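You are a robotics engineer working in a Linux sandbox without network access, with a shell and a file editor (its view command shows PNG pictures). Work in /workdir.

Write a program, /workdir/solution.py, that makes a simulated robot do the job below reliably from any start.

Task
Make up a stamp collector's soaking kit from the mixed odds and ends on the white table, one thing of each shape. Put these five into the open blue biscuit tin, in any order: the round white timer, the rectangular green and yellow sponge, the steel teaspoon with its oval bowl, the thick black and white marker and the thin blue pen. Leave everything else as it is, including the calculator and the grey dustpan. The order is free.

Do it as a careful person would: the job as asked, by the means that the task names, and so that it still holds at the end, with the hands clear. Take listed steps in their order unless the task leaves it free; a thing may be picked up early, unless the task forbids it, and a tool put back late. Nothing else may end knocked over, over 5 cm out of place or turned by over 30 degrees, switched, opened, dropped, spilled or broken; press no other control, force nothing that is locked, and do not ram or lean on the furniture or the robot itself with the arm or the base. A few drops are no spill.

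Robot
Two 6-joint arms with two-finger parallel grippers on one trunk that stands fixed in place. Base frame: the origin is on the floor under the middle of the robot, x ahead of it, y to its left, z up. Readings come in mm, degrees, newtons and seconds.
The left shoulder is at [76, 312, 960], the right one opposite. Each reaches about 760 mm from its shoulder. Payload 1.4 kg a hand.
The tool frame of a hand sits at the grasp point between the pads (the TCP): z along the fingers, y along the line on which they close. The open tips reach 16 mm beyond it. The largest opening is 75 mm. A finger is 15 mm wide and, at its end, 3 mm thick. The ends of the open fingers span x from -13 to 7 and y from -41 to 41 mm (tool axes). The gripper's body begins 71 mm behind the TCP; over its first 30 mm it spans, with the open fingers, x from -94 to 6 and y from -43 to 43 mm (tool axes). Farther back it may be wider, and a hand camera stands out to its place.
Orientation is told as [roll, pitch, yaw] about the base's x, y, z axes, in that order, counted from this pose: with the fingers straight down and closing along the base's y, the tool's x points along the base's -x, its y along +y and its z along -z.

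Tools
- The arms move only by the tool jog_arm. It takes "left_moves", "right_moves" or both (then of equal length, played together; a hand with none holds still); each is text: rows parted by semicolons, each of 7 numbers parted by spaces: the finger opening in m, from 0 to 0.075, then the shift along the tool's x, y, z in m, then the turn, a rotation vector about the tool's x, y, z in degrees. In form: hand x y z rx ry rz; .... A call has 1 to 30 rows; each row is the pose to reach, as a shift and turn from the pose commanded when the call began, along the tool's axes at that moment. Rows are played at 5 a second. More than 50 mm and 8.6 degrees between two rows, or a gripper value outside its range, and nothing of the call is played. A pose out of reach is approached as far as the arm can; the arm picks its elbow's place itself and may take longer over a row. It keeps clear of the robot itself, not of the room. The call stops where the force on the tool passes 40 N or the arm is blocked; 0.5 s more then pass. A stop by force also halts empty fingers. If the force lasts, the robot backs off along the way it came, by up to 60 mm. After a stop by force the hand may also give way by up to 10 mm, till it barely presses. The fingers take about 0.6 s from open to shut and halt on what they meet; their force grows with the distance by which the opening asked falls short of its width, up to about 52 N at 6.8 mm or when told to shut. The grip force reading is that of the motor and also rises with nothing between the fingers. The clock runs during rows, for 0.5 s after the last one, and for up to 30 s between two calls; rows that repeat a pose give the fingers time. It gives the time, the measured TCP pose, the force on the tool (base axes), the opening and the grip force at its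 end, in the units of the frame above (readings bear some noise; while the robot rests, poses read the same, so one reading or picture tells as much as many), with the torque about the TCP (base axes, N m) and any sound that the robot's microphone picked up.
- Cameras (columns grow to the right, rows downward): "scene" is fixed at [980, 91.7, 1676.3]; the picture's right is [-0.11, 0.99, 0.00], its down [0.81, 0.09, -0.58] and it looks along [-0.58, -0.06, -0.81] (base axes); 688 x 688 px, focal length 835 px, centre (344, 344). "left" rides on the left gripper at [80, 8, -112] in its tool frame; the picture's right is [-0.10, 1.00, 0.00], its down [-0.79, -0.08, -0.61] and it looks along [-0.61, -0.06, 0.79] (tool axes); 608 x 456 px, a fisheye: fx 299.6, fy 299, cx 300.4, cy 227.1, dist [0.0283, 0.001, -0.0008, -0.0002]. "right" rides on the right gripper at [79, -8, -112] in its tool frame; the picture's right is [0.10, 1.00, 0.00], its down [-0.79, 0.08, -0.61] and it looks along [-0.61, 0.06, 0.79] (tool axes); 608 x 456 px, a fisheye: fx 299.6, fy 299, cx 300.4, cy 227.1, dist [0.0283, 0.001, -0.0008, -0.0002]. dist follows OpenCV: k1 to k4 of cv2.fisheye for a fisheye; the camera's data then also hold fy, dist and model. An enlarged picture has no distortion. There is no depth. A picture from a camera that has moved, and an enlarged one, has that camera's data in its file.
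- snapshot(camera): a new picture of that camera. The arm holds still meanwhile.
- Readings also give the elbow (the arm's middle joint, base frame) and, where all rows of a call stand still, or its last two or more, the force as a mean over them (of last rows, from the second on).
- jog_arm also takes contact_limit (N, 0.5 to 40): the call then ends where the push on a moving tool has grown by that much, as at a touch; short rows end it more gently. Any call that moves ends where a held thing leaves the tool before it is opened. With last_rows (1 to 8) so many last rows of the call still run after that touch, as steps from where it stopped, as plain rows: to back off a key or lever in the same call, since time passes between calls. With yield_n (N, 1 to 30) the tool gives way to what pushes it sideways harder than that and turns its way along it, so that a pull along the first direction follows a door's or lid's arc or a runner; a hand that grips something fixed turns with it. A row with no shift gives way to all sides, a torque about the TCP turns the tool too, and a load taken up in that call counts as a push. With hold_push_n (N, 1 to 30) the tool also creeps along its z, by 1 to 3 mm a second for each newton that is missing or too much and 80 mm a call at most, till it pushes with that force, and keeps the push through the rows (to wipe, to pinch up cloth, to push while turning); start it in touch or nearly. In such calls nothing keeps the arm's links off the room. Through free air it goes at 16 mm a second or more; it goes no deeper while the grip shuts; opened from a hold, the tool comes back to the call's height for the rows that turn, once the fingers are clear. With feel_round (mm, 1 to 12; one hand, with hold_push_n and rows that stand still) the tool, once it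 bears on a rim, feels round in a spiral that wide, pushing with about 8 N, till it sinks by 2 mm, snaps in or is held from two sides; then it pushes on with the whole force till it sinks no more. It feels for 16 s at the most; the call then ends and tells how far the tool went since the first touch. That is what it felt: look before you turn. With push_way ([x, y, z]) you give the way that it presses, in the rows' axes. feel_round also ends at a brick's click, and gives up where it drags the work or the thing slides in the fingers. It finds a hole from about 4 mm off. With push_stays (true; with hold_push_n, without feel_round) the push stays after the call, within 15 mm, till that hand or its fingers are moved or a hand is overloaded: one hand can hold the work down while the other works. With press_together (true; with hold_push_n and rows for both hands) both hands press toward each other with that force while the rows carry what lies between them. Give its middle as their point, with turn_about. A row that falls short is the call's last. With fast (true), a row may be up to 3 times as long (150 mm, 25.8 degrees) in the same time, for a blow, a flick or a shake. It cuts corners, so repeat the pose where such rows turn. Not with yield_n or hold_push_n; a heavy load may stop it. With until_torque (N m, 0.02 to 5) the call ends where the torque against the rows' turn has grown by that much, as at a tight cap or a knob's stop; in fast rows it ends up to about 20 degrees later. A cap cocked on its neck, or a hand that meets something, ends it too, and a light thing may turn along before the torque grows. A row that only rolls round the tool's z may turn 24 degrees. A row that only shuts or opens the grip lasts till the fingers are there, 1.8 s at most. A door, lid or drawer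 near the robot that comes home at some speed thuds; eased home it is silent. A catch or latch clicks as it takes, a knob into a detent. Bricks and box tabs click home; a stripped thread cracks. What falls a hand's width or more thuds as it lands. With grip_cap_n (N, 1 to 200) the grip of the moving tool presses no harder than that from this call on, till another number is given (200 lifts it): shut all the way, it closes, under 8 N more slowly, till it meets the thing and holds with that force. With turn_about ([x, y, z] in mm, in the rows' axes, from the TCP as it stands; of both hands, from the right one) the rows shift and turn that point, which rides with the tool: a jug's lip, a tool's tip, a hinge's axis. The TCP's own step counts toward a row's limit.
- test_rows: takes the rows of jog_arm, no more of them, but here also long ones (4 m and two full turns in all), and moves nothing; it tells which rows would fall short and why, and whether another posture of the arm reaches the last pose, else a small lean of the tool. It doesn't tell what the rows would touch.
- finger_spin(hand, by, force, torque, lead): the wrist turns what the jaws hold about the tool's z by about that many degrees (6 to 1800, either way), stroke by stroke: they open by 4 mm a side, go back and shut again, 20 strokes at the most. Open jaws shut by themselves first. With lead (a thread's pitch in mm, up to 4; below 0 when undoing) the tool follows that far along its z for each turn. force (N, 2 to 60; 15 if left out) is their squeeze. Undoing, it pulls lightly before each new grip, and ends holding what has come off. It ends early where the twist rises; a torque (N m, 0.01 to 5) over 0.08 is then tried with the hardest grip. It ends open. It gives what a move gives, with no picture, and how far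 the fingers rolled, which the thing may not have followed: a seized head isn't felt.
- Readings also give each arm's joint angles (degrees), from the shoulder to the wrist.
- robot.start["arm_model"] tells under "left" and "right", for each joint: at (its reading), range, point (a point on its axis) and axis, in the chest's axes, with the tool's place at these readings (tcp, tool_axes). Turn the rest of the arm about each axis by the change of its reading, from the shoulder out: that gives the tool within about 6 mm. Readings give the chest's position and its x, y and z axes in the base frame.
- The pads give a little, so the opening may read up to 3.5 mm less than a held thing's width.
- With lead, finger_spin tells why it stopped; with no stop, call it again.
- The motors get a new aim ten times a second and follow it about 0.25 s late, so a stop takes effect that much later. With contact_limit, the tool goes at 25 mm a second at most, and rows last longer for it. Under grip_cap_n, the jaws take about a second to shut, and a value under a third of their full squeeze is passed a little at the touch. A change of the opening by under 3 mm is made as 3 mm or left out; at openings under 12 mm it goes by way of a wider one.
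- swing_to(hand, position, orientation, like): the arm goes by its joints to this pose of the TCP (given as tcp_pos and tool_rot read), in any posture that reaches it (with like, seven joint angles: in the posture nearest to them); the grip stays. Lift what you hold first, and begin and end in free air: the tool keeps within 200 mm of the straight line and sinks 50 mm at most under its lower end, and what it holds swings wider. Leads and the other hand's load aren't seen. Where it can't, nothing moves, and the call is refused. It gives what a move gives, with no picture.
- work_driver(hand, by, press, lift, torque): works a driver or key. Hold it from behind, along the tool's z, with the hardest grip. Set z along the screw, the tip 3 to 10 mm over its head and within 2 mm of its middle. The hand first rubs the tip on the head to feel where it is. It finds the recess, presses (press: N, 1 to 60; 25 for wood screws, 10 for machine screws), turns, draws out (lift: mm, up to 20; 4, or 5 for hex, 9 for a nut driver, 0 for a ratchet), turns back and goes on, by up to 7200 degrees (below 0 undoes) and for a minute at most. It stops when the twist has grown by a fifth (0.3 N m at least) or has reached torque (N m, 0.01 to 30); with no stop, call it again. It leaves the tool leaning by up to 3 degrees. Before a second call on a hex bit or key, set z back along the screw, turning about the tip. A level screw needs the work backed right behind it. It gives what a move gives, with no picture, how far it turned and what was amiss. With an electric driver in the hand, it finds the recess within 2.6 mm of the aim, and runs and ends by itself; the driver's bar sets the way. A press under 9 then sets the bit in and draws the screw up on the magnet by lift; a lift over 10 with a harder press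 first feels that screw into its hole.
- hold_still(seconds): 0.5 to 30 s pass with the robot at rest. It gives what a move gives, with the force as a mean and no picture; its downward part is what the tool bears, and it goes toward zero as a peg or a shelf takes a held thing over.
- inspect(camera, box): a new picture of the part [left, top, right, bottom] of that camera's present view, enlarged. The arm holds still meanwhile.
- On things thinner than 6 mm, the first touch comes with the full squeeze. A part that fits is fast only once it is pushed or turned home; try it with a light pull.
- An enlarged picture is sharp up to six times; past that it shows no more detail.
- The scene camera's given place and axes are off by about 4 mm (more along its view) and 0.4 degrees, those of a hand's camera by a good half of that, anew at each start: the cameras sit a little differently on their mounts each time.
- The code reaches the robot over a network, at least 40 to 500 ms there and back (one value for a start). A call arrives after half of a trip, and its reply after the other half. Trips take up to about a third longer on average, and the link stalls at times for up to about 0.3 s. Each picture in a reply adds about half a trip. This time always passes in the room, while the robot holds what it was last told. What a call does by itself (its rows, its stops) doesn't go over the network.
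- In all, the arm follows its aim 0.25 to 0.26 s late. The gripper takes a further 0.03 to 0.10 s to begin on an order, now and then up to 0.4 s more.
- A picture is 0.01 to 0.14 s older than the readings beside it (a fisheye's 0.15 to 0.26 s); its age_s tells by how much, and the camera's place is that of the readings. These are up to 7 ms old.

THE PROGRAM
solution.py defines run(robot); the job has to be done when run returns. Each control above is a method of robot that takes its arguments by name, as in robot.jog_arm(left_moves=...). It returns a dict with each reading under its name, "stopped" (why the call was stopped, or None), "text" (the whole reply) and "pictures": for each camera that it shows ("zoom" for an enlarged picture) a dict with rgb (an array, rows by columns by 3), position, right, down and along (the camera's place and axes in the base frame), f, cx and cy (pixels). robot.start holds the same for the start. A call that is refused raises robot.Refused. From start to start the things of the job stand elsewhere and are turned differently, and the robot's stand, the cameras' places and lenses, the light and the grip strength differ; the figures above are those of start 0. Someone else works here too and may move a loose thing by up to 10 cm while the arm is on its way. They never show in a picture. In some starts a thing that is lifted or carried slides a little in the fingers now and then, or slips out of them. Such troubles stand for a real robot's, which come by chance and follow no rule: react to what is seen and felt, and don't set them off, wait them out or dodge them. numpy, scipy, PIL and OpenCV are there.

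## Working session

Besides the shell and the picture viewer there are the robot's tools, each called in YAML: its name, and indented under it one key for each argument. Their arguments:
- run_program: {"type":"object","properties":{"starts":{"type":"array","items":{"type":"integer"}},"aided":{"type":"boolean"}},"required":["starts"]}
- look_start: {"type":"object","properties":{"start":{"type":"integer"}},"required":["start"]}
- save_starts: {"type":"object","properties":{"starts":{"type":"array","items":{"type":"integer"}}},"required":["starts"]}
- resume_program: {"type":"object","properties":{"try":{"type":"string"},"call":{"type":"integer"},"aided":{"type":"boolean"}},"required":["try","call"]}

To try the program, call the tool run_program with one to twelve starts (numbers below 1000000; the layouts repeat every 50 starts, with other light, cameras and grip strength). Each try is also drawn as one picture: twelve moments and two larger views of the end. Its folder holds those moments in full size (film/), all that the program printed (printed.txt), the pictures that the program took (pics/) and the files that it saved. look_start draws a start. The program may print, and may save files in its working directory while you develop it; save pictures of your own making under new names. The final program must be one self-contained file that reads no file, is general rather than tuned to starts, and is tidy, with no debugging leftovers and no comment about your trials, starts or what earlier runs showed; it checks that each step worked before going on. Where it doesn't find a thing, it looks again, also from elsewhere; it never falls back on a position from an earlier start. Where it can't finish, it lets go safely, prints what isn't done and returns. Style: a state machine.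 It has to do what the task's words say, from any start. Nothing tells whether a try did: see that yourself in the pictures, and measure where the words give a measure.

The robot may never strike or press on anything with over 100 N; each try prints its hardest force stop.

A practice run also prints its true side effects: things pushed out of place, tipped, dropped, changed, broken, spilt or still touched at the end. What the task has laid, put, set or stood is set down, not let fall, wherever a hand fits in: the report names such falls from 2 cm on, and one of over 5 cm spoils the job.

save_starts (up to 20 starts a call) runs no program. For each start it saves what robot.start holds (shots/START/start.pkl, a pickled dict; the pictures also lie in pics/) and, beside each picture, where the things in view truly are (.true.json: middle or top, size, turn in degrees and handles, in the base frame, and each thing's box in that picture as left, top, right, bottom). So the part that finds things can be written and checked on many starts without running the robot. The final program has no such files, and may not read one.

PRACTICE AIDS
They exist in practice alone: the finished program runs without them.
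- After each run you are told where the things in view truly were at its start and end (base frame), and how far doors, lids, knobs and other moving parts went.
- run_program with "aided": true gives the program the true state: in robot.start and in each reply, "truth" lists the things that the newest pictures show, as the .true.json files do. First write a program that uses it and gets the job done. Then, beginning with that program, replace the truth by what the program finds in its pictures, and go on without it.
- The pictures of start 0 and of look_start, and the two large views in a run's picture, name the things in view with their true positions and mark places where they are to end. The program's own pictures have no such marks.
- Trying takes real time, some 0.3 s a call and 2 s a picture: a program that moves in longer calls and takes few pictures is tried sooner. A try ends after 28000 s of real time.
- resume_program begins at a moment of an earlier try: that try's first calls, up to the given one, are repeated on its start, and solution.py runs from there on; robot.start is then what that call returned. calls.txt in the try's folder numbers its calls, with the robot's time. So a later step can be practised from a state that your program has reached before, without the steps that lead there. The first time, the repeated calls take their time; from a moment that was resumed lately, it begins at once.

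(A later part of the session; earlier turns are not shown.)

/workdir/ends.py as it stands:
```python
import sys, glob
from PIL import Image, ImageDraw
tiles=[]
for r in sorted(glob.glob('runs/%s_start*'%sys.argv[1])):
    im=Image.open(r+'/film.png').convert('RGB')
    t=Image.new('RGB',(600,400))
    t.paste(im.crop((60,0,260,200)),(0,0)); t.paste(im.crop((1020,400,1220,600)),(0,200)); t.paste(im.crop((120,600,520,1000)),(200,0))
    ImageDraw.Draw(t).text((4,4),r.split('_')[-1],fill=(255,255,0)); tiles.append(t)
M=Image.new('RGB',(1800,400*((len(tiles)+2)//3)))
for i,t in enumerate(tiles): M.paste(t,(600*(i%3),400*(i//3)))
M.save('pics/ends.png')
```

run_program:
  starts: [924,925,926,927,928,929,930,931,932,933,934,935]

```text
start 924: the program ran to its end; ended at 384 s after 282 calls; force stops 0; side effects: none; picture: runs/070_start924/film.png
truly, at the start (base frame, mm): kitchen timer middle [540.0, 182.0, 771.0], turned -90.0 degrees; biscuit tin top [600.0, -148.0, 754.0], turned -90.0 degrees; sponge middle [523.0, 77.0, 770.0]; marker pen middle [600.0, 122.0, 763.0], turned -90.0 degrees; teaspoon middle [403.0, -236.0, 757.0], turned 19.0 degrees; pen middle [443.0, -364.0, 755.0], turned 135.0 degrees; biscuit tin middle [600.0, -148.0, 792.0], turned -90.0 degrees; dial middle [540.0, 182.0, 802.0], turned to 0.0 degrees (shut 0.0, open 355.0)
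truly, at the end (base frame, mm): kitchen timer middle [588.0, -115.0, 803.0], turned -120.0 degrees; biscuit tin top [597.0, -143.0, 754.0], turned -92.0 degrees; sponge middle [588.0, -112.0, 770.0]; marker pen middle [605.0, -186.0, 769.0], turned -169.0 degrees; teaspoon middle [601.0, -165.0, 762.0], turned 37.0 degrees; pen middle [605.0, -200.0, 763.0], turned -172.0 degrees
truly, parts that move: dial turns from 0 (shut) to 355 (open) degrees: 0 at the start, 0 to 0 on the way, 0 at the end
All five things are in the tin.

start 925: the program ran to its end; ended at 509 s after 368 calls; force stops 0; side effects: none; picture: runs/070_start925/film.png
truly, at the start (base frame, mm): kitchen timer middle [559.0, 230.0, 771.0], turned -90.0 degrees; biscuit tin top [581.0, -108.0, 754.0], turned -170.0 degrees; sponge middle [542.0, 125.0, 770.0]; marker pen middle [619.0, 170.0, 763.0], turned -90.0 degrees; teaspoon middle [360.0, -161.0, 757.0], turned 146.0 degrees; pen middle [465.0, -328.0, 755.0], turned -84.0 degrees; biscuit tin middle [581.0, -108.0, 792.0], turned -170.0 degrees; dial middle [559.0, 230.0, 802.0], turned to 0.0 degrees (shut 0.0, open 355.0); funnel middle [677.0, -320.0, 856.0], turned -90.0 degrees
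truly, at the end (base frame, mm): kitchen timer middle [575.0, -89.0, 808.0], turned -86.0 degrees; sponge middle [573.0, -93.0, 775.0]; marker pen middle [599.0, -154.0, 763.0], turned 22.0 degrees; teaspoon middle [576.0, -139.0, 761.0], turned -160.0 degrees; pen middle [577.0, -116.0, 758.0], turned 21.0 degrees
truly, parts that move: dial turns from 0 (shut) to 355 (open) degrees: 0 at the start, 0 to 0 on the way, 0 at the end
All five things are in the tin.

start 926: the program ran to its end; ended at 273 s after 235 calls; force stops 0; side effects: none; picture: runs/070_start926/film.png
truly, at the start (base frame, mm): kitchen timer middle [535.0, 180.0, 771.0], turned -90.0 degrees; biscuit tin top [564.0, -164.0, 754.0], turned -89.0 degrees; sponge middle [518.0, 75.0, 770.0]; marker pen middle [595.0, 120.0, 763.0], turned -90.0 degrees; teaspoon middle [354.0, -150.0, 757.0], turned 115.0 degrees; pen middle [384.0, -303.0, 755.0], turned 100.0 degrees; biscuit tin middle [564.0, -164.0, 792.0], turned -89.0 degrees; dial middle [535.0, 180.0, 802.0], turned to 0.0 degrees (shut 0.0, open 355.0)
truly, at the end (base frame, mm): kitchen timer middle [555.0, -129.0, 803.0], turned -119.0 degrees; sponge middle [559.0, -130.0, 770.0]; marker pen middle [575.0, -183.0, 763.0], turned -162.0 degrees; teaspoon middle [562.0, -208.0, 761.0], turned 10.0 degrees; pen middle [562.0, -168.0, 759.0], turned -165.0 degrees; funnel middle [677.0, -370.0, 856.0], turned -90.0 degrees
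truly, parts that move: dial turns from 0 (shut) to 355 (open) degrees: 0 at the start, 0 to 0 on the way, 0 at the end
All five things are in the tin.

start 927: the program ran to its end; ended at 583 s after 376 calls; force stops 0; side effects: none; picture: runs/070_start927/film.png
truly, at the start (base frame, mm): kitchen timer middle [520.0, 230.0, 771.0], turned -90.0 degrees; biscuit tin top [603.0, -79.0, 754.0], turned -172.0 degrees; sponge middle [503.0, 125.0, 770.0]; marker pen middle [580.0, 170.0, 763.0], turned -90.0 degrees; teaspoon middle [433.0, -88.0, 757.0], turned -77.0 degrees; pen middle [384.0, -309.0, 755.0], turned 52.0 degrees; dial middle [520.0, 230.0, 802.0], turned to 0.0 degrees (shut 0.0, open 355.0); biscuit tin middle [603.0, -79.0, 792.0], turned -172.0 degrees
truly, at the end (base frame, mm): kitchen timer middle [585.0, -57.0, 803.0], turned -73.0 degrees; biscuit tin top [602.0, -77.0, 754.0], turned -171.0 degrees; sponge middle [591.0, -53.0, 770.0]; marker pen middle [612.0, -104.0, 763.0], turned -166.0 degrees; teaspoon middle [617.0, -124.0, 761.0], turned -160.0 degrees; pen middle [610.0, -91.0, 759.0], turned 14.0 degrees
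truly, parts that move: dial turns from 0 (shut) to 355 (open) degrees: 0 at the start, 0 to 0.1 on the way, 0.1 at the end
All five things are in the tin.

start 928: the program ran to its end; ended at 440 s after 369 calls; force stops 0; side effects: none; picture: runs/070_start928/film.png
truly, at the start (base frame, mm): kitchen timer middle [536.0, 230.0, 771.0], turned -90.0 degrees; biscuit tin top [564.0, -99.0, 754.0], turned 27.0 degrees; sponge middle [519.0, 125.0, 770.0]; marker pen middle [596.0, 170.0, 763.0], turned -90.0 degrees; teaspoon middle [338.0, -99.0, 757.0], turned 72.0 degrees; pen middle [386.0, -367.0, 755.0], turned 107.0 degrees; biscuit tin middle [564.0, -99.0, 792.0], turned 27.0 degrees; dial middle [536.0, 230.0, 802.0], turned to 0.0 degrees (shut 0.0, open 355.0)
truly, at the end (base frame, mm): kitchen timer middle [552.0, -77.0, 803.0], turned -86.0 degrees; biscuit tin top [564.0, -99.0, 754.0], turned 29.0 degrees; sponge middle [556.0, -74.0, 770.0]; marker pen middle [580.0, -128.0, 764.0], turned 30.0 degrees; teaspoon middle [584.0, -145.0, 761.0], turned 22.0 degrees; pen middle [563.0, -112.0, 759.0], turned -156.0 degrees
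truly, parts that move: dial turns from 0 (shut) to 355 (open) degrees: 0 at the start, 0 to 0 on the way, 0 at the end
All five things are in the tin.

start 929: the program ran to its end; ended at 460 s after 367 calls; force stops 0; side effects: none; picture: runs/070_start929/film.png
truly, at the start (base frame, mm): kitchen timer middle [558.0, 180.0, 771.0], turned -90.0 degrees; biscuit tin top [586.0, -160.0, 754.0], turned -162.0 degrees; sponge middle [541.0, 75.0, 770.0]; marker pen middle [618.0, 120.0, 763.0], turned -90.0 degrees; teaspoon middle [417.0, -271.0, 757.0], turned 94.0 degrees; pen middle [461.0, -412.0, 755.0], turned 13.0 degrees; biscuit tin middle [586.0, -160.0, 792.0], turned -162.0 degrees; dial middle [558.0, 180.0, 802.0], turned to 0.0 degrees (shut 0.0, open 355.0)
truly, at the end (base frame, mm): kitchen timer middle [583.0, -140.0, 803.0], turned -87.0 degrees; biscuit tin top [586.0, -160.0, 754.0], turned -162.0 degrees; sponge middle [580.0, -138.0, 770.0]; marker pen middle [597.0, -217.0, 767.0], turned 11.0 degrees; teaspoon middle [582.0, -197.0, 761.0], turned 4.0 degrees; pen middle [587.0, -178.0, 759.0], turned 13.0 degrees; funnel middle [677.0, -370.0, 856.0], turned -90.0 degrees
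truly, parts that move: dial turns from 0 (shut) to 355 (open) degrees: 0 at the start, 0 to 0 on the way, 0 at the end
All five things are in the tin.

start 930: the program ran to its end; ended at 516 s after 368 calls; force stops 0; side effects: none; picture: runs/070_start930/film.png
truly, at the start (base frame, mm): kitchen timer middle [604.0, 230.0, 771.0], turned -90.0 degrees; biscuit tin top [648.0, -115.0, 754.0], turned -97.0 degrees; sponge middle [587.0, 125.0, 770.0]; marker pen middle [664.0, 170.0, 763.0], turned -90.0 degrees; teaspoon middle [449.0, -68.0, 757.0], turned 114.0 degrees; pen middle [512.0, -315.0, 755.0], turned 5.0 degrees
truly, at the end (base frame, mm): kitchen timer middle [645.0, -86.0, 803.0], turned -85.0 degrees; biscuit tin top [648.0, -112.0, 754.0], turned -97.0 degrees; sponge middle [637.0, -85.0, 770.0]; marker pen middle [661.0, -142.0, 764.0], turned 26.0 degrees; teaspoon middle [664.0, -160.0, 761.0], turned 17.0 degrees; pen middle [652.0, -130.0, 759.0], turned 24.0 degrees
truly, parts that move: dial turns from 0 (shut) to 355 (open) degrees: 0 at the start, 0 to 0 on the way, 0 at the end
All five things are in the tin.

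start 931: the program ran to its end; ended at 407 s after 320 calls; force stops 0; side effects: none; picture: runs/070_start931/film.png
truly, at the start (base frame, mm): kitchen timer middle [544.0, 180.0, 771.0], turned -90.0 degrees; biscuit tin top [603.0, -171.0, 754.0], turned -78.0 degrees; sponge middle [527.0, 75.0, 770.0]; marker pen middle [604.0, 120.0, 763.0], turned -90.0 degrees; teaspoon middle [417.0, -69.0, 757.0], turned -91.0 degrees; pen middle [441.0, -313.0, 755.0], turned 112.0 degrees; biscuit tin middle [603.0, -171.0, 792.0], turned -78.0 degrees; dial middle [544.0, 180.0, 802.0], turned to 0.0 degrees (shut 0.0, open 355.0)
truly, at the end (base frame, mm): kitchen timer middle [598.0, -141.0, 803.0], turned -86.0 degrees; sponge middle [595.0, -138.0, 770.0]; marker pen middle [617.0, -203.0, 764.0], turned 10.0 degrees; teaspoon middle [612.0, -224.0, 761.0], turned -168.0 degrees; pen middle [604.0, -182.0, 758.0], turned -173.0 degrees; funnel middle [677.0, -370.0, 856.0], turned -90.0 degrees
truly, parts that move: dial turns from 0 (shut) to 355 (open) degrees: 0 at the start, 0 to 0 on the way, 0 at the end
All five things are in the tin.

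start 932: the program ran to its end; ended at 477 s after 376 calls; force stops 0; side effects: none; picture: runs/070_start932/film.png
truly, at the start (base frame, mm): kitchen timer middle [529.0, 230.0, 771.0], turned -90.0 degrees; biscuit tin top [569.0, -95.0, 754.0], turned -179.0 degrees; sponge middle [512.0, 125.0, 770.0]; marker pen middle [589.0, 170.0, 763.0], turned -90.0 degrees; teaspoon middle [347.0, -170.0, 757.0], turned -88.0 degrees; pen middle [372.0, -304.0, 755.0], turned -36.0 degrees; biscuit tin middle [569.0, -95.0, 792.0], turned -179.0 degrees; dial middle [529.0, 230.0, 802.0], turned to 0.0 degrees (shut 0.0, open 355.0)
truly, at the end (base frame, mm): kitchen timer middle [561.0, -73.0, 803.0], turned -88.0 degrees; sponge middle [561.0, -72.0, 770.0]; marker pen middle [577.0, -124.0, 763.0], turned -166.0 degrees; teaspoon middle [587.0, -142.0, 761.0], turned -156.0 degrees; pen middle [574.0, -113.0, 760.0], turned 14.0 degrees
truly, parts that move: dial turns from 0 (shut) to 355 (open) degrees: 0 at the start, 0 to 0 on the way, 0 at the end
All five things are in the tin.

start 933: the program ran to its end; ended at 580 s after 385 calls; force stops 0; side effects: none; picture: runs/070_start933/film.png
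truly, at the start (base frame, mm): kitchen timer middle [576.0, 280.0, 771.0], turned -90.0 degrees; biscuit tin top [596.0, -74.0, 754.0], turned -99.0 degrees; sponge middle [559.0, 175.0, 770.0]; marker pen middle [636.0, 220.0, 763.0], turned -90.0 degrees; teaspoon middle [403.0, 31.0, 757.0], turned -106.0 degrees; pen middle [612.0, -282.0, 755.0], turned -75.0 degrees; biscuit tin middle [596.0, -74.0, 792.0], turned -99.0 degrees; dial middle [576.0, 280.0, 802.0], turned to 0.0 degrees (shut 0.0, open 355.0)
truly, at the end (base frame, mm): kitchen timer middle [588.0, -45.0, 803.0], turned -94.0 degrees; biscuit tin top [598.0, -72.0, 754.0], turned -100.0 degrees; sponge middle [591.0, -41.0, 770.0]; marker pen middle [612.0, -99.0, 764.0], turned 15.0 degrees; teaspoon middle [612.0, -118.0, 761.0], turned -159.0 degrees; pen middle [603.0, -76.0, 758.0], turned -165.0 degrees
truly, parts that move: dial turns from 0 (shut) to 355 (open) degrees: 0 at the start, 0 to 0 on the way, 0 at the end
All five things are in the tin.

start 934: the program ran to its end; ended at 528 s after 374 calls; force stops 0; side effects: none; picture: runs/070_start934/film.png
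truly, at the start (base frame, mm): kitchen timer middle [583.0, 230.0, 771.0], turned -90.0 degrees; biscuit tin top [624.0, -80.0, 754.0], turned 97.0 degrees; sponge middle [566.0, 125.0, 770.0]; marker pen middle [643.0, 170.0, 763.0], turned -90.0 degrees; teaspoon middle [385.0, 21.0, 757.0], turned -91.0 degrees; pen middle [475.0, -302.0, 755.0], turned 100.0 degrees
truly, at the end (base frame, mm): kitchen timer middle [620.0, -54.0, 803.0], turned -84.0 degrees; sponge middle [615.0, -53.0, 770.0]; marker pen middle [634.0, -103.0, 764.0], turned 14.0 degrees; teaspoon middle [636.0, -126.0, 761.0], turned -161.0 degrees; pen middle [618.0, -91.0, 759.0], turned -166.0 degrees
truly, parts that move: dial turns from 0 (shut) to 355 (open) degrees: 0 at the start, 0 to 0 on the way, 0 at the end
All five things are in the tin.

start 935: the program ran to its end; ended at 474 s after 364 calls; force stops 0; side effects: none; picture: runs/070_start935/film.png
truly, at the start (base frame, mm): kitchen timer middle [540.0, 240.0, 771.0], turned -90.0 degrees; biscuit tin top [614.0, -74.0, 754.0], turned 104.0 degrees; sponge middle [523.0, 135.0, 770.0]; marker pen middle [600.0, 180.0, 763.0], turned -90.0 degrees; teaspoon middle [408.0, -141.0, 757.0], turned -80.0 degrees; pen middle [548.0, -317.0, 755.0], turned -106.0 degrees; dial middle [540.0, 240.0, 802.0], turned to 0.0 degrees (shut 0.0, open 355.0); biscuit tin middle [614.0, -74.0, 792.0], turned 104.0 degrees
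truly, at the end (base frame, mm): kitchen timer middle [615.0, -49.0, 803.0], turned -83.0 degrees; sponge middle [600.0, -47.0, 770.0]; marker pen middle [628.0, -100.0, 764.0], turned 15.0 degrees; teaspoon middle [635.0, -117.0, 761.0], turned -158.0 degrees; pen middle [621.0, -86.0, 760.0], turned -162.0 degrees
truly, parts that move: dial turns from 0 (shut) to 355 (open) degrees: 0 at the start, 0 to 0 on the way, 0 at the end
All five things are in the tin.
```

```bash
cd /workdir && python3 ends.py 070 && for d in runs/070_start9*; do echo "== $d"; cat $d/printed.txt | head -20; done
```

```text
== runs/070_start924
All five things are in the tin.
== runs/070_start925
All five things are in the tin.
== runs/070_start926
All five things are in the tin.
== runs/070_start927
All five things are in the tin.
== runs/070_start928
All five things are in the tin.
== runs/070_start929
All five things are in the tin.
== runs/070_start930
All five things are in the tin.
== runs/070_start931
All five things are in the tin.
== runs/070_start932
All five things are in the tin.
== runs/070_start933
All five things are in the tin.
== runs/070_start934
All five things are in the tin.
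== runs/070_start935
All five things are in the tin.
```

View /workdir/pics/ends.png

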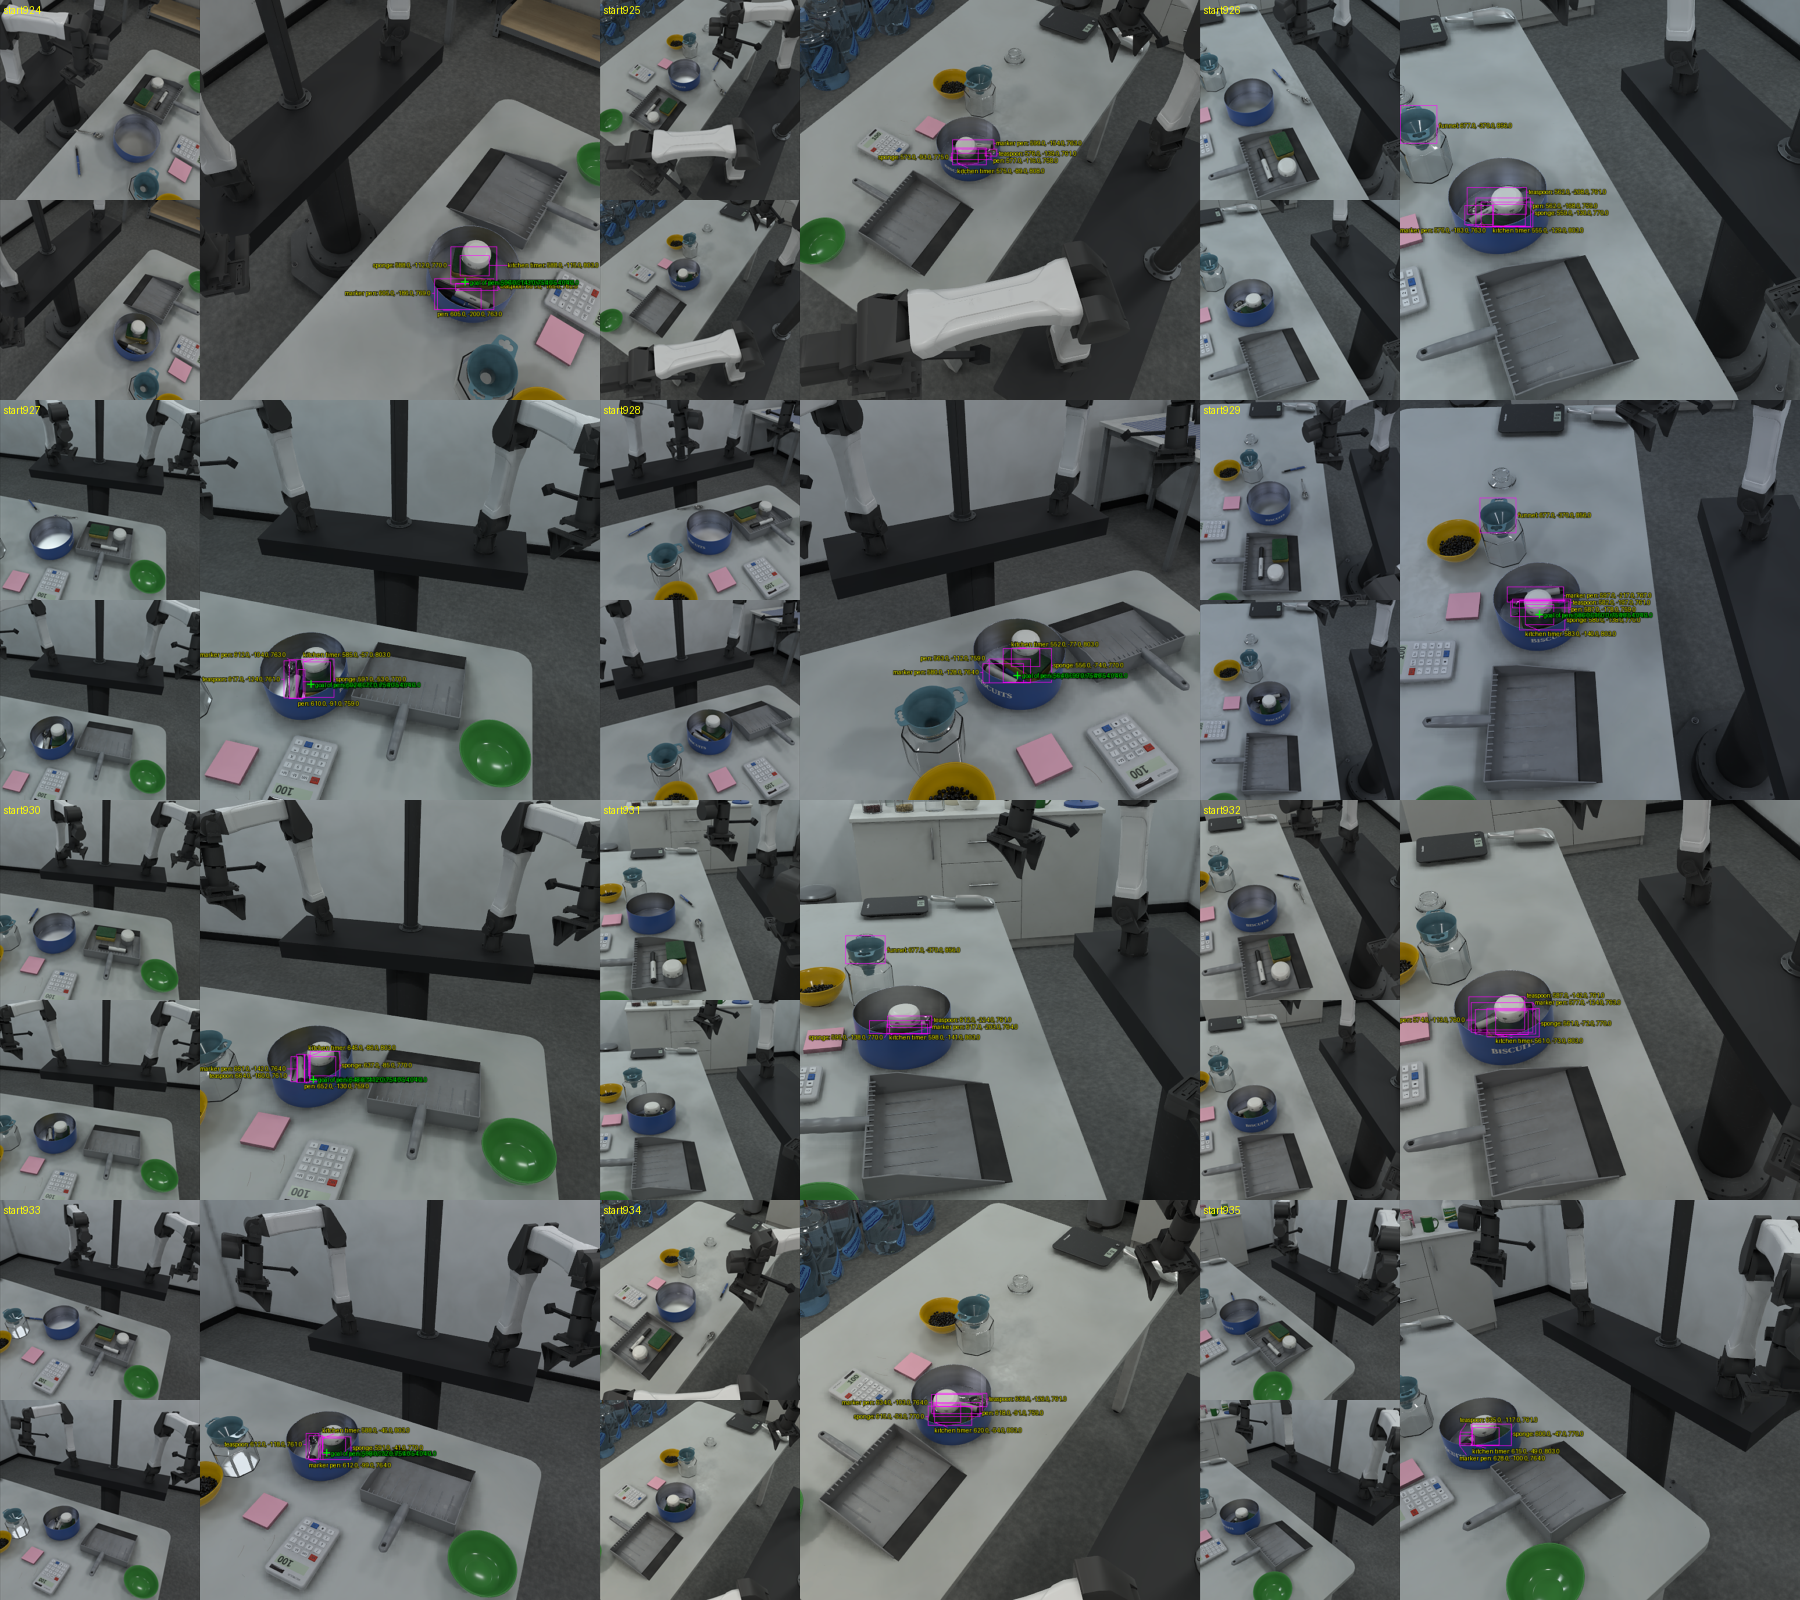

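run_program:
  starts: [936,937,938,939,940,941,942,943,944,945,946,947]

```text
start 936: the program ran to its end; ended at 709 s after 413 calls; force stops 0; side effects: timer on the floor; picture: runs/071_start936/film.png
truly, at the start (base frame, mm): kitchen timer middle [545.0, 280.0, 771.0], turned -90.0 degrees; biscuit tin top [556.0, -54.0, 754.0], turned -1.0 degrees; sponge middle [528.0, 175.0, 770.0]; marker pen middle [605.0, 220.0, 763.0], turned -90.0 degrees; teaspoon middle [367.0, -143.0, 757.0], turned -25.0 degrees; pen middle [395.0, -289.0, 755.0], turned -59.0 degrees; biscuit tin middle [556.0, -54.0, 792.0], turned -1.0 degrees; dial middle [545.0, 280.0, 802.0], turned to 0.0 degrees (shut 0.0, open 355.0)
truly, at the end (base frame, mm): biscuit tin top [558.0, -50.0, 754.0], turned -2.0 degrees; sponge middle [539.0, -29.0, 770.0]; marker pen middle [579.0, -94.0, 763.0], turned 18.0 degrees; teaspoon middle [565.0, -81.0, 761.0], turned 26.0 degrees; pen middle [561.0, -67.0, 758.0], turned 26.0 degrees
truly, parts that move: dial turns from 0 (shut) to 355 (open) degrees: 0 at the start, 0 to 0 on the way, 0 at the end
carry, timer: the left arm was stopped: stopped in row 9 (left hand): the held thing left the tool; the commanded pose is now the measured one
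search, timer: not found
search, timer: not found
search, timer: not found
Not in the tin: timer

start 937: the program ran to its end; ended at 493 s after 395 calls; force stops 0; side effects: none; picture: runs/071_start937/film.png
truly, at the start (base frame, mm): kitchen timer middle [655.0, 230.0, 771.0], turned -90.0 degrees; biscuit tin top [691.0, -87.0, 754.0], turned -77.0 degrees; sponge middle [638.0, 125.0, 770.0]; marker pen middle [715.0, 170.0, 763.0], turned -90.0 degrees; teaspoon middle [478.0, -198.0, 757.0], turned 121.0 degrees; pen middle [617.0, -411.0, 755.0], turned 77.0 degrees
truly, at the end (base frame, mm): kitchen timer middle [674.0, -112.0, 779.0], turned -95.0 degrees; biscuit tin top [692.0, -92.0, 754.0], turned -75.0 degrees; sponge middle [669.0, -57.0, 787.0]; marker pen middle [712.0, -146.0, 763.0], turned 20.0 degrees; teaspoon middle [708.0, -119.0, 761.0], turned -155.0 degrees; pen middle [677.0, -81.0, 758.0], turned 8.0 degrees
truly, parts that move: dial turns from 0 (shut) to 355 (open) degrees: 0 at the start, 0 to 0.3 on the way, 0.3 at the end
approach, teaspoon: not where it was
All five things are in the tin.

start 938: the program ran to its end; ended at 475 s after 366 calls; force stops 0; side effects: none; picture: runs/071_start938/film.png
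truly, at the start (base frame, mm): kitchen timer middle [604.0, 230.0, 771.0], turned -90.0 degrees; biscuit tin top [638.0, -113.0, 754.0], turned -98.0 degrees; sponge middle [587.0, 125.0, 770.0]; marker pen middle [664.0, 170.0, 763.0], turned -90.0 degrees; teaspoon middle [431.0, -36.0, 757.0], turned 160.0 degrees; pen middle [582.0, -341.0, 755.0], turned 100.0 degrees
truly, at the end (base frame, mm): kitchen timer middle [631.0, -91.0, 803.0], turned -87.0 degrees; sponge middle [630.0, -88.0, 770.0]; marker pen middle [645.0, -139.0, 764.0], turned 14.0 degrees; teaspoon middle [650.0, -159.0, 761.0], turned -162.0 degrees; pen middle [636.0, -126.0, 759.0], turned -166.0 degrees
truly, parts that move: dial turns from 0 (shut) to 355 (open) degrees: 0 at the start, 0 to 0 on the way, 0 at the end
All five things are in the tin.

start 939: the program ran to its end; ended at 396 s after 328 calls; force stops 0; side effects: none; picture: runs/071_start939/film.png
truly, at the start (base frame, mm): kitchen timer middle [509.0, 230.0, 771.0], turned -90.0 degrees; biscuit tin top [519.0, -101.0, 754.0], turned -85.0 degrees; sponge middle [492.0, 125.0, 770.0]; marker pen middle [569.0, 170.0, 763.0], turned -90.0 degrees; teaspoon middle [379.0, -80.0, 757.0], turned -90.0 degrees; pen middle [550.0, -349.0, 755.0], turned 135.0 degrees; biscuit tin middle [519.0, -101.0, 792.0], turned -85.0 degrees; dial middle [509.0, 230.0, 802.0], turned to 0.0 degrees (shut 0.0, open 355.0)
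truly, at the end (base frame, mm): kitchen timer middle [512.0, -80.0, 803.0], turned 130.0 degrees; biscuit tin top [523.0, -106.0, 754.0], turned -86.0 degrees; sponge middle [517.0, -76.0, 770.0]; marker pen middle [539.0, -130.0, 763.0], turned -164.0 degrees; teaspoon middle [540.0, -149.0, 761.0], turned -156.0 degrees; pen middle [528.0, -115.0, 759.0], turned -166.0 degrees
truly, parts that move: dial turns from 0 (shut) to 355 (open) degrees: 0 at the start, 0 to 0 on the way, 0 at the end
All five things are in the tin.

start 940: the program ran to its end; ended at 541 s after 426 calls; force stops 0; side effects: none; picture: runs/071_start940/film.png
truly, at the start (base frame, mm): kitchen timer middle [554.0, 180.0, 771.0], turned -90.0 degrees; biscuit tin top [590.0, -141.0, 754.0], turned -8.0 degrees; sponge middle [537.0, 75.0, 770.0]; marker pen middle [614.0, 120.0, 763.0], turned -90.0 degrees; teaspoon middle [366.0, -27.0, 757.0], turned 114.0 degrees; pen middle [401.0, -247.0, 755.0], turned 106.0 degrees; biscuit tin middle [590.0, -141.0, 792.0], turned -8.0 degrees
truly, at the end (base frame, mm): kitchen timer middle [567.0, -126.0, 803.0], turned -91.0 degrees; biscuit tin top [591.0, -143.0, 754.0], turned -8.0 degrees; sponge middle [585.0, -119.0, 770.0]; marker pen middle [605.0, -174.0, 764.0], turned 18.0 degrees; teaspoon middle [605.0, -193.0, 761.0], turned 11.0 degrees; pen middle [592.0, -162.0, 759.0], turned -161.0 degrees; funnel middle [677.0, -370.0, 856.0], turned -90.0 degrees
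truly, parts that move: dial turns from 0 (shut) to 355 (open) degrees: 0 at the start, 0 to 0.2 on the way, 0.2 at the end
carry, sponge: the hand doesn't settle over its place
lift, timer: the right arm was stopped: stopped in row 4 (right hand): the held thing left the tool; the commanded pose is now the measured one
All five things are in the tin.

start 941: the program ran to its end; ended at 452 s after 373 calls; force stops 0; side effects: none; picture: runs/071_start941/film.png
truly, at the start (base frame, mm): kitchen timer middle [529.0, 280.0, 771.0], turned -90.0 degrees; biscuit tin top [589.0, -50.0, 754.0], turned -90.0 degrees; sponge middle [512.0, 175.0, 770.0]; marker pen middle [589.0, 220.0, 763.0], turned -90.0 degrees; teaspoon middle [385.0, -96.0, 757.0], turned 13.0 degrees; pen middle [347.0, -247.0, 755.0], turned 100.0 degrees; funnel middle [677.0, -270.0, 856.0], turned -90.0 degrees; glass jar middle [677.0, -274.0, 806.0], turned -95.0 degrees; biscuit tin middle [589.0, -50.0, 792.0], turned -90.0 degrees; glass stopper middle [702.0, -563.0, 772.0], turned -90.0 degrees; bowl middle [802.0, -285.0, 779.0], turned -90.0 degrees; dial middle [529.0, 280.0, 802.0], turned to 0.0 degrees (shut 0.0, open 355.0); sticky notes middle [770.0, -100.0, 755.0], turned -90.0 degrees
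truly, at the end (base frame, mm): kitchen timer middle [583.0, -30.0, 807.0], turned -93.0 degrees; biscuit tin top [589.0, -50.0, 754.0], turned -90.0 degrees; sponge middle [587.0, -33.0, 774.0]; marker pen middle [610.0, -105.0, 768.0], turned 22.0 degrees; teaspoon middle [587.0, -90.0, 761.0], turned 14.0 degrees; pen middle [604.0, -58.0, 759.0], turned 25.0 degrees
truly, parts that move: dial turns from 0 (shut) to 355 (open) degrees: 0 at the start, 0 to 0 on the way, 0 at the end
All five things are in the tin.

start 942: the program ran to its end; ended at 450 s after 381 calls; force stops 0; side effects: none; picture: runs/071_start942/film.png
truly, at the start (base frame, mm): kitchen timer middle [628.0, 180.0, 771.0], turned -90.0 degrees; biscuit tin top [688.0, -150.0, 754.0], turned -90.0 degrees; sponge middle [611.0, 75.0, 770.0]; marker pen middle [688.0, 120.0, 763.0], turned -90.0 degrees; teaspoon middle [465.0, -121.0, 757.0], turned 66.0 degrees; pen middle [674.0, -279.0, 755.0], turned 3.0 degrees
truly, at the end (base frame, mm): kitchen timer middle [686.0, -122.0, 803.0], turned -103.0 degrees; biscuit tin top [689.0, -149.0, 754.0], turned -90.0 degrees; sponge middle [681.0, -119.0, 770.0]; marker pen middle [688.0, -171.0, 762.0], turned -158.0 degrees; teaspoon middle [705.0, -186.0, 761.0], turned 13.0 degrees; pen middle [689.0, -157.0, 758.0], turned 19.0 degrees
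truly, parts that move: dial turns from 0 (shut) to 355 (open) degrees: 0 at the start, 0 to 0.1 on the way, 0.1 at the end
All five things are in the tin.

start 943: the program ran to its end; ended at 519 s after 380 calls; force stops 0; side effects: none; picture: runs/071_start943/film.png
truly, at the start (base frame, mm): kitchen timer middle [569.0, 180.0, 771.0], turned -90.0 degrees; biscuit tin top [615.0, -134.0, 754.0], turned -177.0 degrees; sponge middle [552.0, 75.0, 770.0]; marker pen middle [629.0, 120.0, 763.0], turned -90.0 degrees; teaspoon middle [425.0, -60.0, 757.0], turned -153.0 degrees; pen middle [503.0, -422.0, 755.0], turned -76.0 degrees; biscuit tin middle [615.0, -134.0, 792.0], turned -177.0 degrees
truly, at the end (base frame, mm): kitchen timer middle [610.0, -110.0, 803.0], turned -104.0 degrees; sponge middle [605.0, -111.0, 770.0]; marker pen middle [625.0, -167.0, 768.0], turned -168.0 degrees; teaspoon middle [624.0, -182.0, 761.0], turned -164.0 degrees; pen middle [623.0, -158.0, 758.0], turned 18.0 degrees
truly, parts that move: dial turns from 0 (shut) to 355 (open) degrees: 0 at the start, 0 to 0 on the way, 0 at the end
All five things are in the tin.

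start 944: the program ran to its end; ended at 482 s after 369 calls; force stops 0; side effects: none; picture: runs/071_start944/film.png
truly, at the start (base frame, mm): kitchen timer middle [534.0, 230.0, 771.0], turned -90.0 degrees; biscuit tin top [594.0, -100.0, 754.0], turned -90.0 degrees; sponge middle [517.0, 125.0, 770.0]; marker pen middle [594.0, 170.0, 763.0], turned -90.0 degrees; teaspoon middle [384.0, 49.0, 757.0], turned 66.0 degrees; pen middle [463.0, -251.0, 755.0], turned 12.0 degrees; biscuit tin middle [594.0, -100.0, 792.0], turned -90.0 degrees; dial middle [534.0, 230.0, 802.0], turned to 0.0 degrees (shut 0.0, open 355.0)
truly, at the end (base frame, mm): kitchen timer middle [590.0, -73.0, 803.0], turned -86.0 degrees; sponge middle [584.0, -71.0, 770.0]; marker pen middle [605.0, -130.0, 770.0], turned 24.0 degrees; teaspoon middle [604.0, -145.0, 761.0], turned 20.0 degrees; pen middle [597.0, -123.0, 758.0], turned 19.0 degrees
truly, parts that move: dial turns from 0 (shut) to 355 (open) degrees: 0 at the start, 0 to 0 on the way, 0 at the end
All five things are in the tin.

start 945: the program ran to its end; ended at 553 s after 410 calls; force stops 0; side effects: none; picture: runs/071_start945/film.png
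truly, at the start (base frame, mm): kitchen timer middle [653.0, 230.0, 771.0], turned -90.0 degrees; biscuit tin top [698.0, -124.0, 754.0], turned -79.0 degrees; sponge middle [636.0, 125.0, 770.0]; marker pen middle [713.0, 170.0, 763.0], turned -90.0 degrees; teaspoon middle [473.0, -70.0, 757.0], turned -124.0 degrees; pen middle [501.0, -237.0, 755.0], turned 142.0 degrees
truly, at the end (base frame, mm): kitchen timer middle [664.0, -137.0, 778.0], turned -78.0 degrees; biscuit tin top [698.0, -124.0, 754.0], turned -79.0 degrees; sponge middle [691.0, -71.0, 787.0]; marker pen middle [718.0, -179.0, 762.0], turned 20.0 degrees; teaspoon middle [708.0, -160.0, 761.0], turned -164.0 degrees; pen middle [707.0, -131.0, 758.0], turned -158.0 degrees
truly, parts that move: dial turns from 0 (shut) to 355 (open) degrees: 0 at the start, 0 to 0 on the way, 0 at the end
All five things are in the tin.

start 946: the program ran to its end; ended at 480 s after 376 calls; force stops 0; side effects: none; picture: runs/071_start946/film.png
truly, at the start (base frame, mm): kitchen timer middle [590.0, 257.0, 771.0], turned -90.0 degrees; biscuit tin top [650.0, -73.0, 754.0], turned -90.0 degrees; sponge middle [573.0, 152.0, 770.0]; marker pen middle [650.0, 197.0, 763.0], turned -90.0 degrees; teaspoon middle [503.0, -15.0, 757.0], turned 85.0 degrees; pen middle [599.0, -324.0, 755.0], turned 42.0 degrees
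truly, at the end (base frame, mm): kitchen timer middle [650.0, -37.0, 803.0], turned -109.0 degrees; biscuit tin top [649.0, -70.0, 754.0], turned -90.0 degrees; sponge middle [635.0, -43.0, 770.0]; marker pen middle [658.0, -100.0, 763.0], turned -152.0 degrees; teaspoon middle [675.0, -113.0, 761.0], turned 21.0 degrees; pen middle [655.0, -84.0, 759.0], turned 27.0 degrees
truly, parts that move: dial turns from 0 (shut) to 355 (open) degrees: 0 at the start, 0 to 0.1 on the way, 0.1 at the end
All five things are in the tin.

start 947: the program ran to its end; ended at 476 s after 368 calls; force stops 0; side effects: none; picture: runs/071_start947/film.png
truly, at the start (base frame, mm): kitchen timer middle [604.0, 230.0, 771.0], turned -90.0 degrees; biscuit tin top [646.0, -92.0, 754.0], turned -7.0 degrees; sponge middle [587.0, 125.0, 770.0]; marker pen middle [664.0, 170.0, 763.0], turned -90.0 degrees; teaspoon middle [405.0, -86.0, 757.0], turned -89.0 degrees; pen middle [563.0, -377.0, 755.0], turned -154.0 degrees
truly, at the end (base frame, mm): kitchen timer middle [640.0, -60.0, 803.0], turned -68.0 degrees; biscuit tin top [646.0, -90.0, 754.0], turned -7.0 degrees; sponge middle [632.0, -58.0, 770.0]; marker pen middle [664.0, -139.0, 764.0], turned 28.0 degrees; teaspoon middle [654.0, -123.0, 761.0], turned -158.0 degrees; pen middle [644.0, -101.0, 759.0], turned -160.0 degrees
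truly, parts that move: dial turns from 0 (shut) to 355 (open) degrees: 0 at the start, 0 to 0.1 on the way, 0.1 at the end
All five things are in the tin.
```

```bash
cd /workdir && ls runs/071_start936 runs/071_start936/film && ls runs/071_start936/pics | wc -l && grep -n "left the tool" runs/071_start936/calls.txt | head; wc -l runs/071_start936/calls.txt; head -c 1500 runs/071_start936/calls.txt
```

```text
runs/071_start936:
calls.txt
film
film.png
pics
printed.txt
solution.py

runs/071_start936/film:
00_0s.png
01_36s.png
02_68s.png
03_97s.png
04_138s.png
05_202s.png
06_282s.png
07_392s.png
08_511s.png
09_571s.png
10_648s.png
11_709s.png
146
413 runs/071_start936/calls.txt
1 5.6 s inspect
2 9.2 s jog_arm
3 10.5 s hold_still
4 10.8 s snapshot
5 16.8 s jog_arm
6 17.9 s jog_arm
7 19.2 s hold_still
8 19.5 s snapshot
9 21.9 s jog_arm
10 22.8 s jog_arm
11 23.8 s jog_arm
12 24.8 s jog_arm
13 26.1 s hold_still
14 26.4 s snapshot
15 28.1 s jog_arm
16 29.1 s jog_arm
17 30.1 s jog_arm
18 31.1 s jog_arm
19 32.0 s jog_arm
20 33.0 s jog_arm
21 36.1 s jog_arm
22 37.3 s jog_arm
23 38.4 s jog_arm
24 39.6 s hold_still
25 39.9 s snapshot
26 41.6 s jog_arm
27 44.5 s jog_arm
28 45.4 s jog_arm
29 46.7 s hold_still
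30 47.0 s snapshot
31 49.0 s jog_arm
32 50.1 s jog_arm
33 51.3 s jog_arm
34 52.5 s jog_arm
35 53.7 s jog_arm
36 55.1 s jog_arm
37 56.0 s jog_arm
38 57.0 s jog_arm
39 58.1 s jog_arm
40 59.1 s jog_arm
41 60.0 s jog_arm
42 61.4 s jog_arm
43 63.5 s jog_arm
44 65.3 s jog_arm
45 66.9 s jog_arm
46 68.2 s hold_still
47 68.5 s snapshot
48 78.7 s jog_arm
49 79.7 s jog_arm
50 81.0 s hold_still
51 81.2 s snapshot
52 83.3 s jog_arm
53 84.8 s jog_arm
54 85.8 s jog_arm
55 86.8 s jog_arm
56 88.1 s hold_still
57 88.4 s snapshot
58 89.7 s jog_arm
59 90.7 s jog_arm
60 91.7 s jog_arm
61 92.7 s jog_arm
62 93.7 s jog_arm
63 94.7 s jog_arm
64 97.0 s jog_arm
65 98.5 s jog_arm
66 99.4 s jog_arm
67 100.7 s hold_still
68 101.0 s snapshot
69 102.4 s jog_arm
70 106.1 s jog_arm
71 107.2 s jog_arm
72 108.5 s hold_still
73 108.8 s snapshot
74 110.6 s jog_arm
75 111.9 s jog_arm
76 113.1 s jog_arm
77 114.3 s jog_arm
78 115.5 s jog_arm
79 116.7 s jog_arm
80 117.7 s jog_arm
81 118.7 s jog_ar
```

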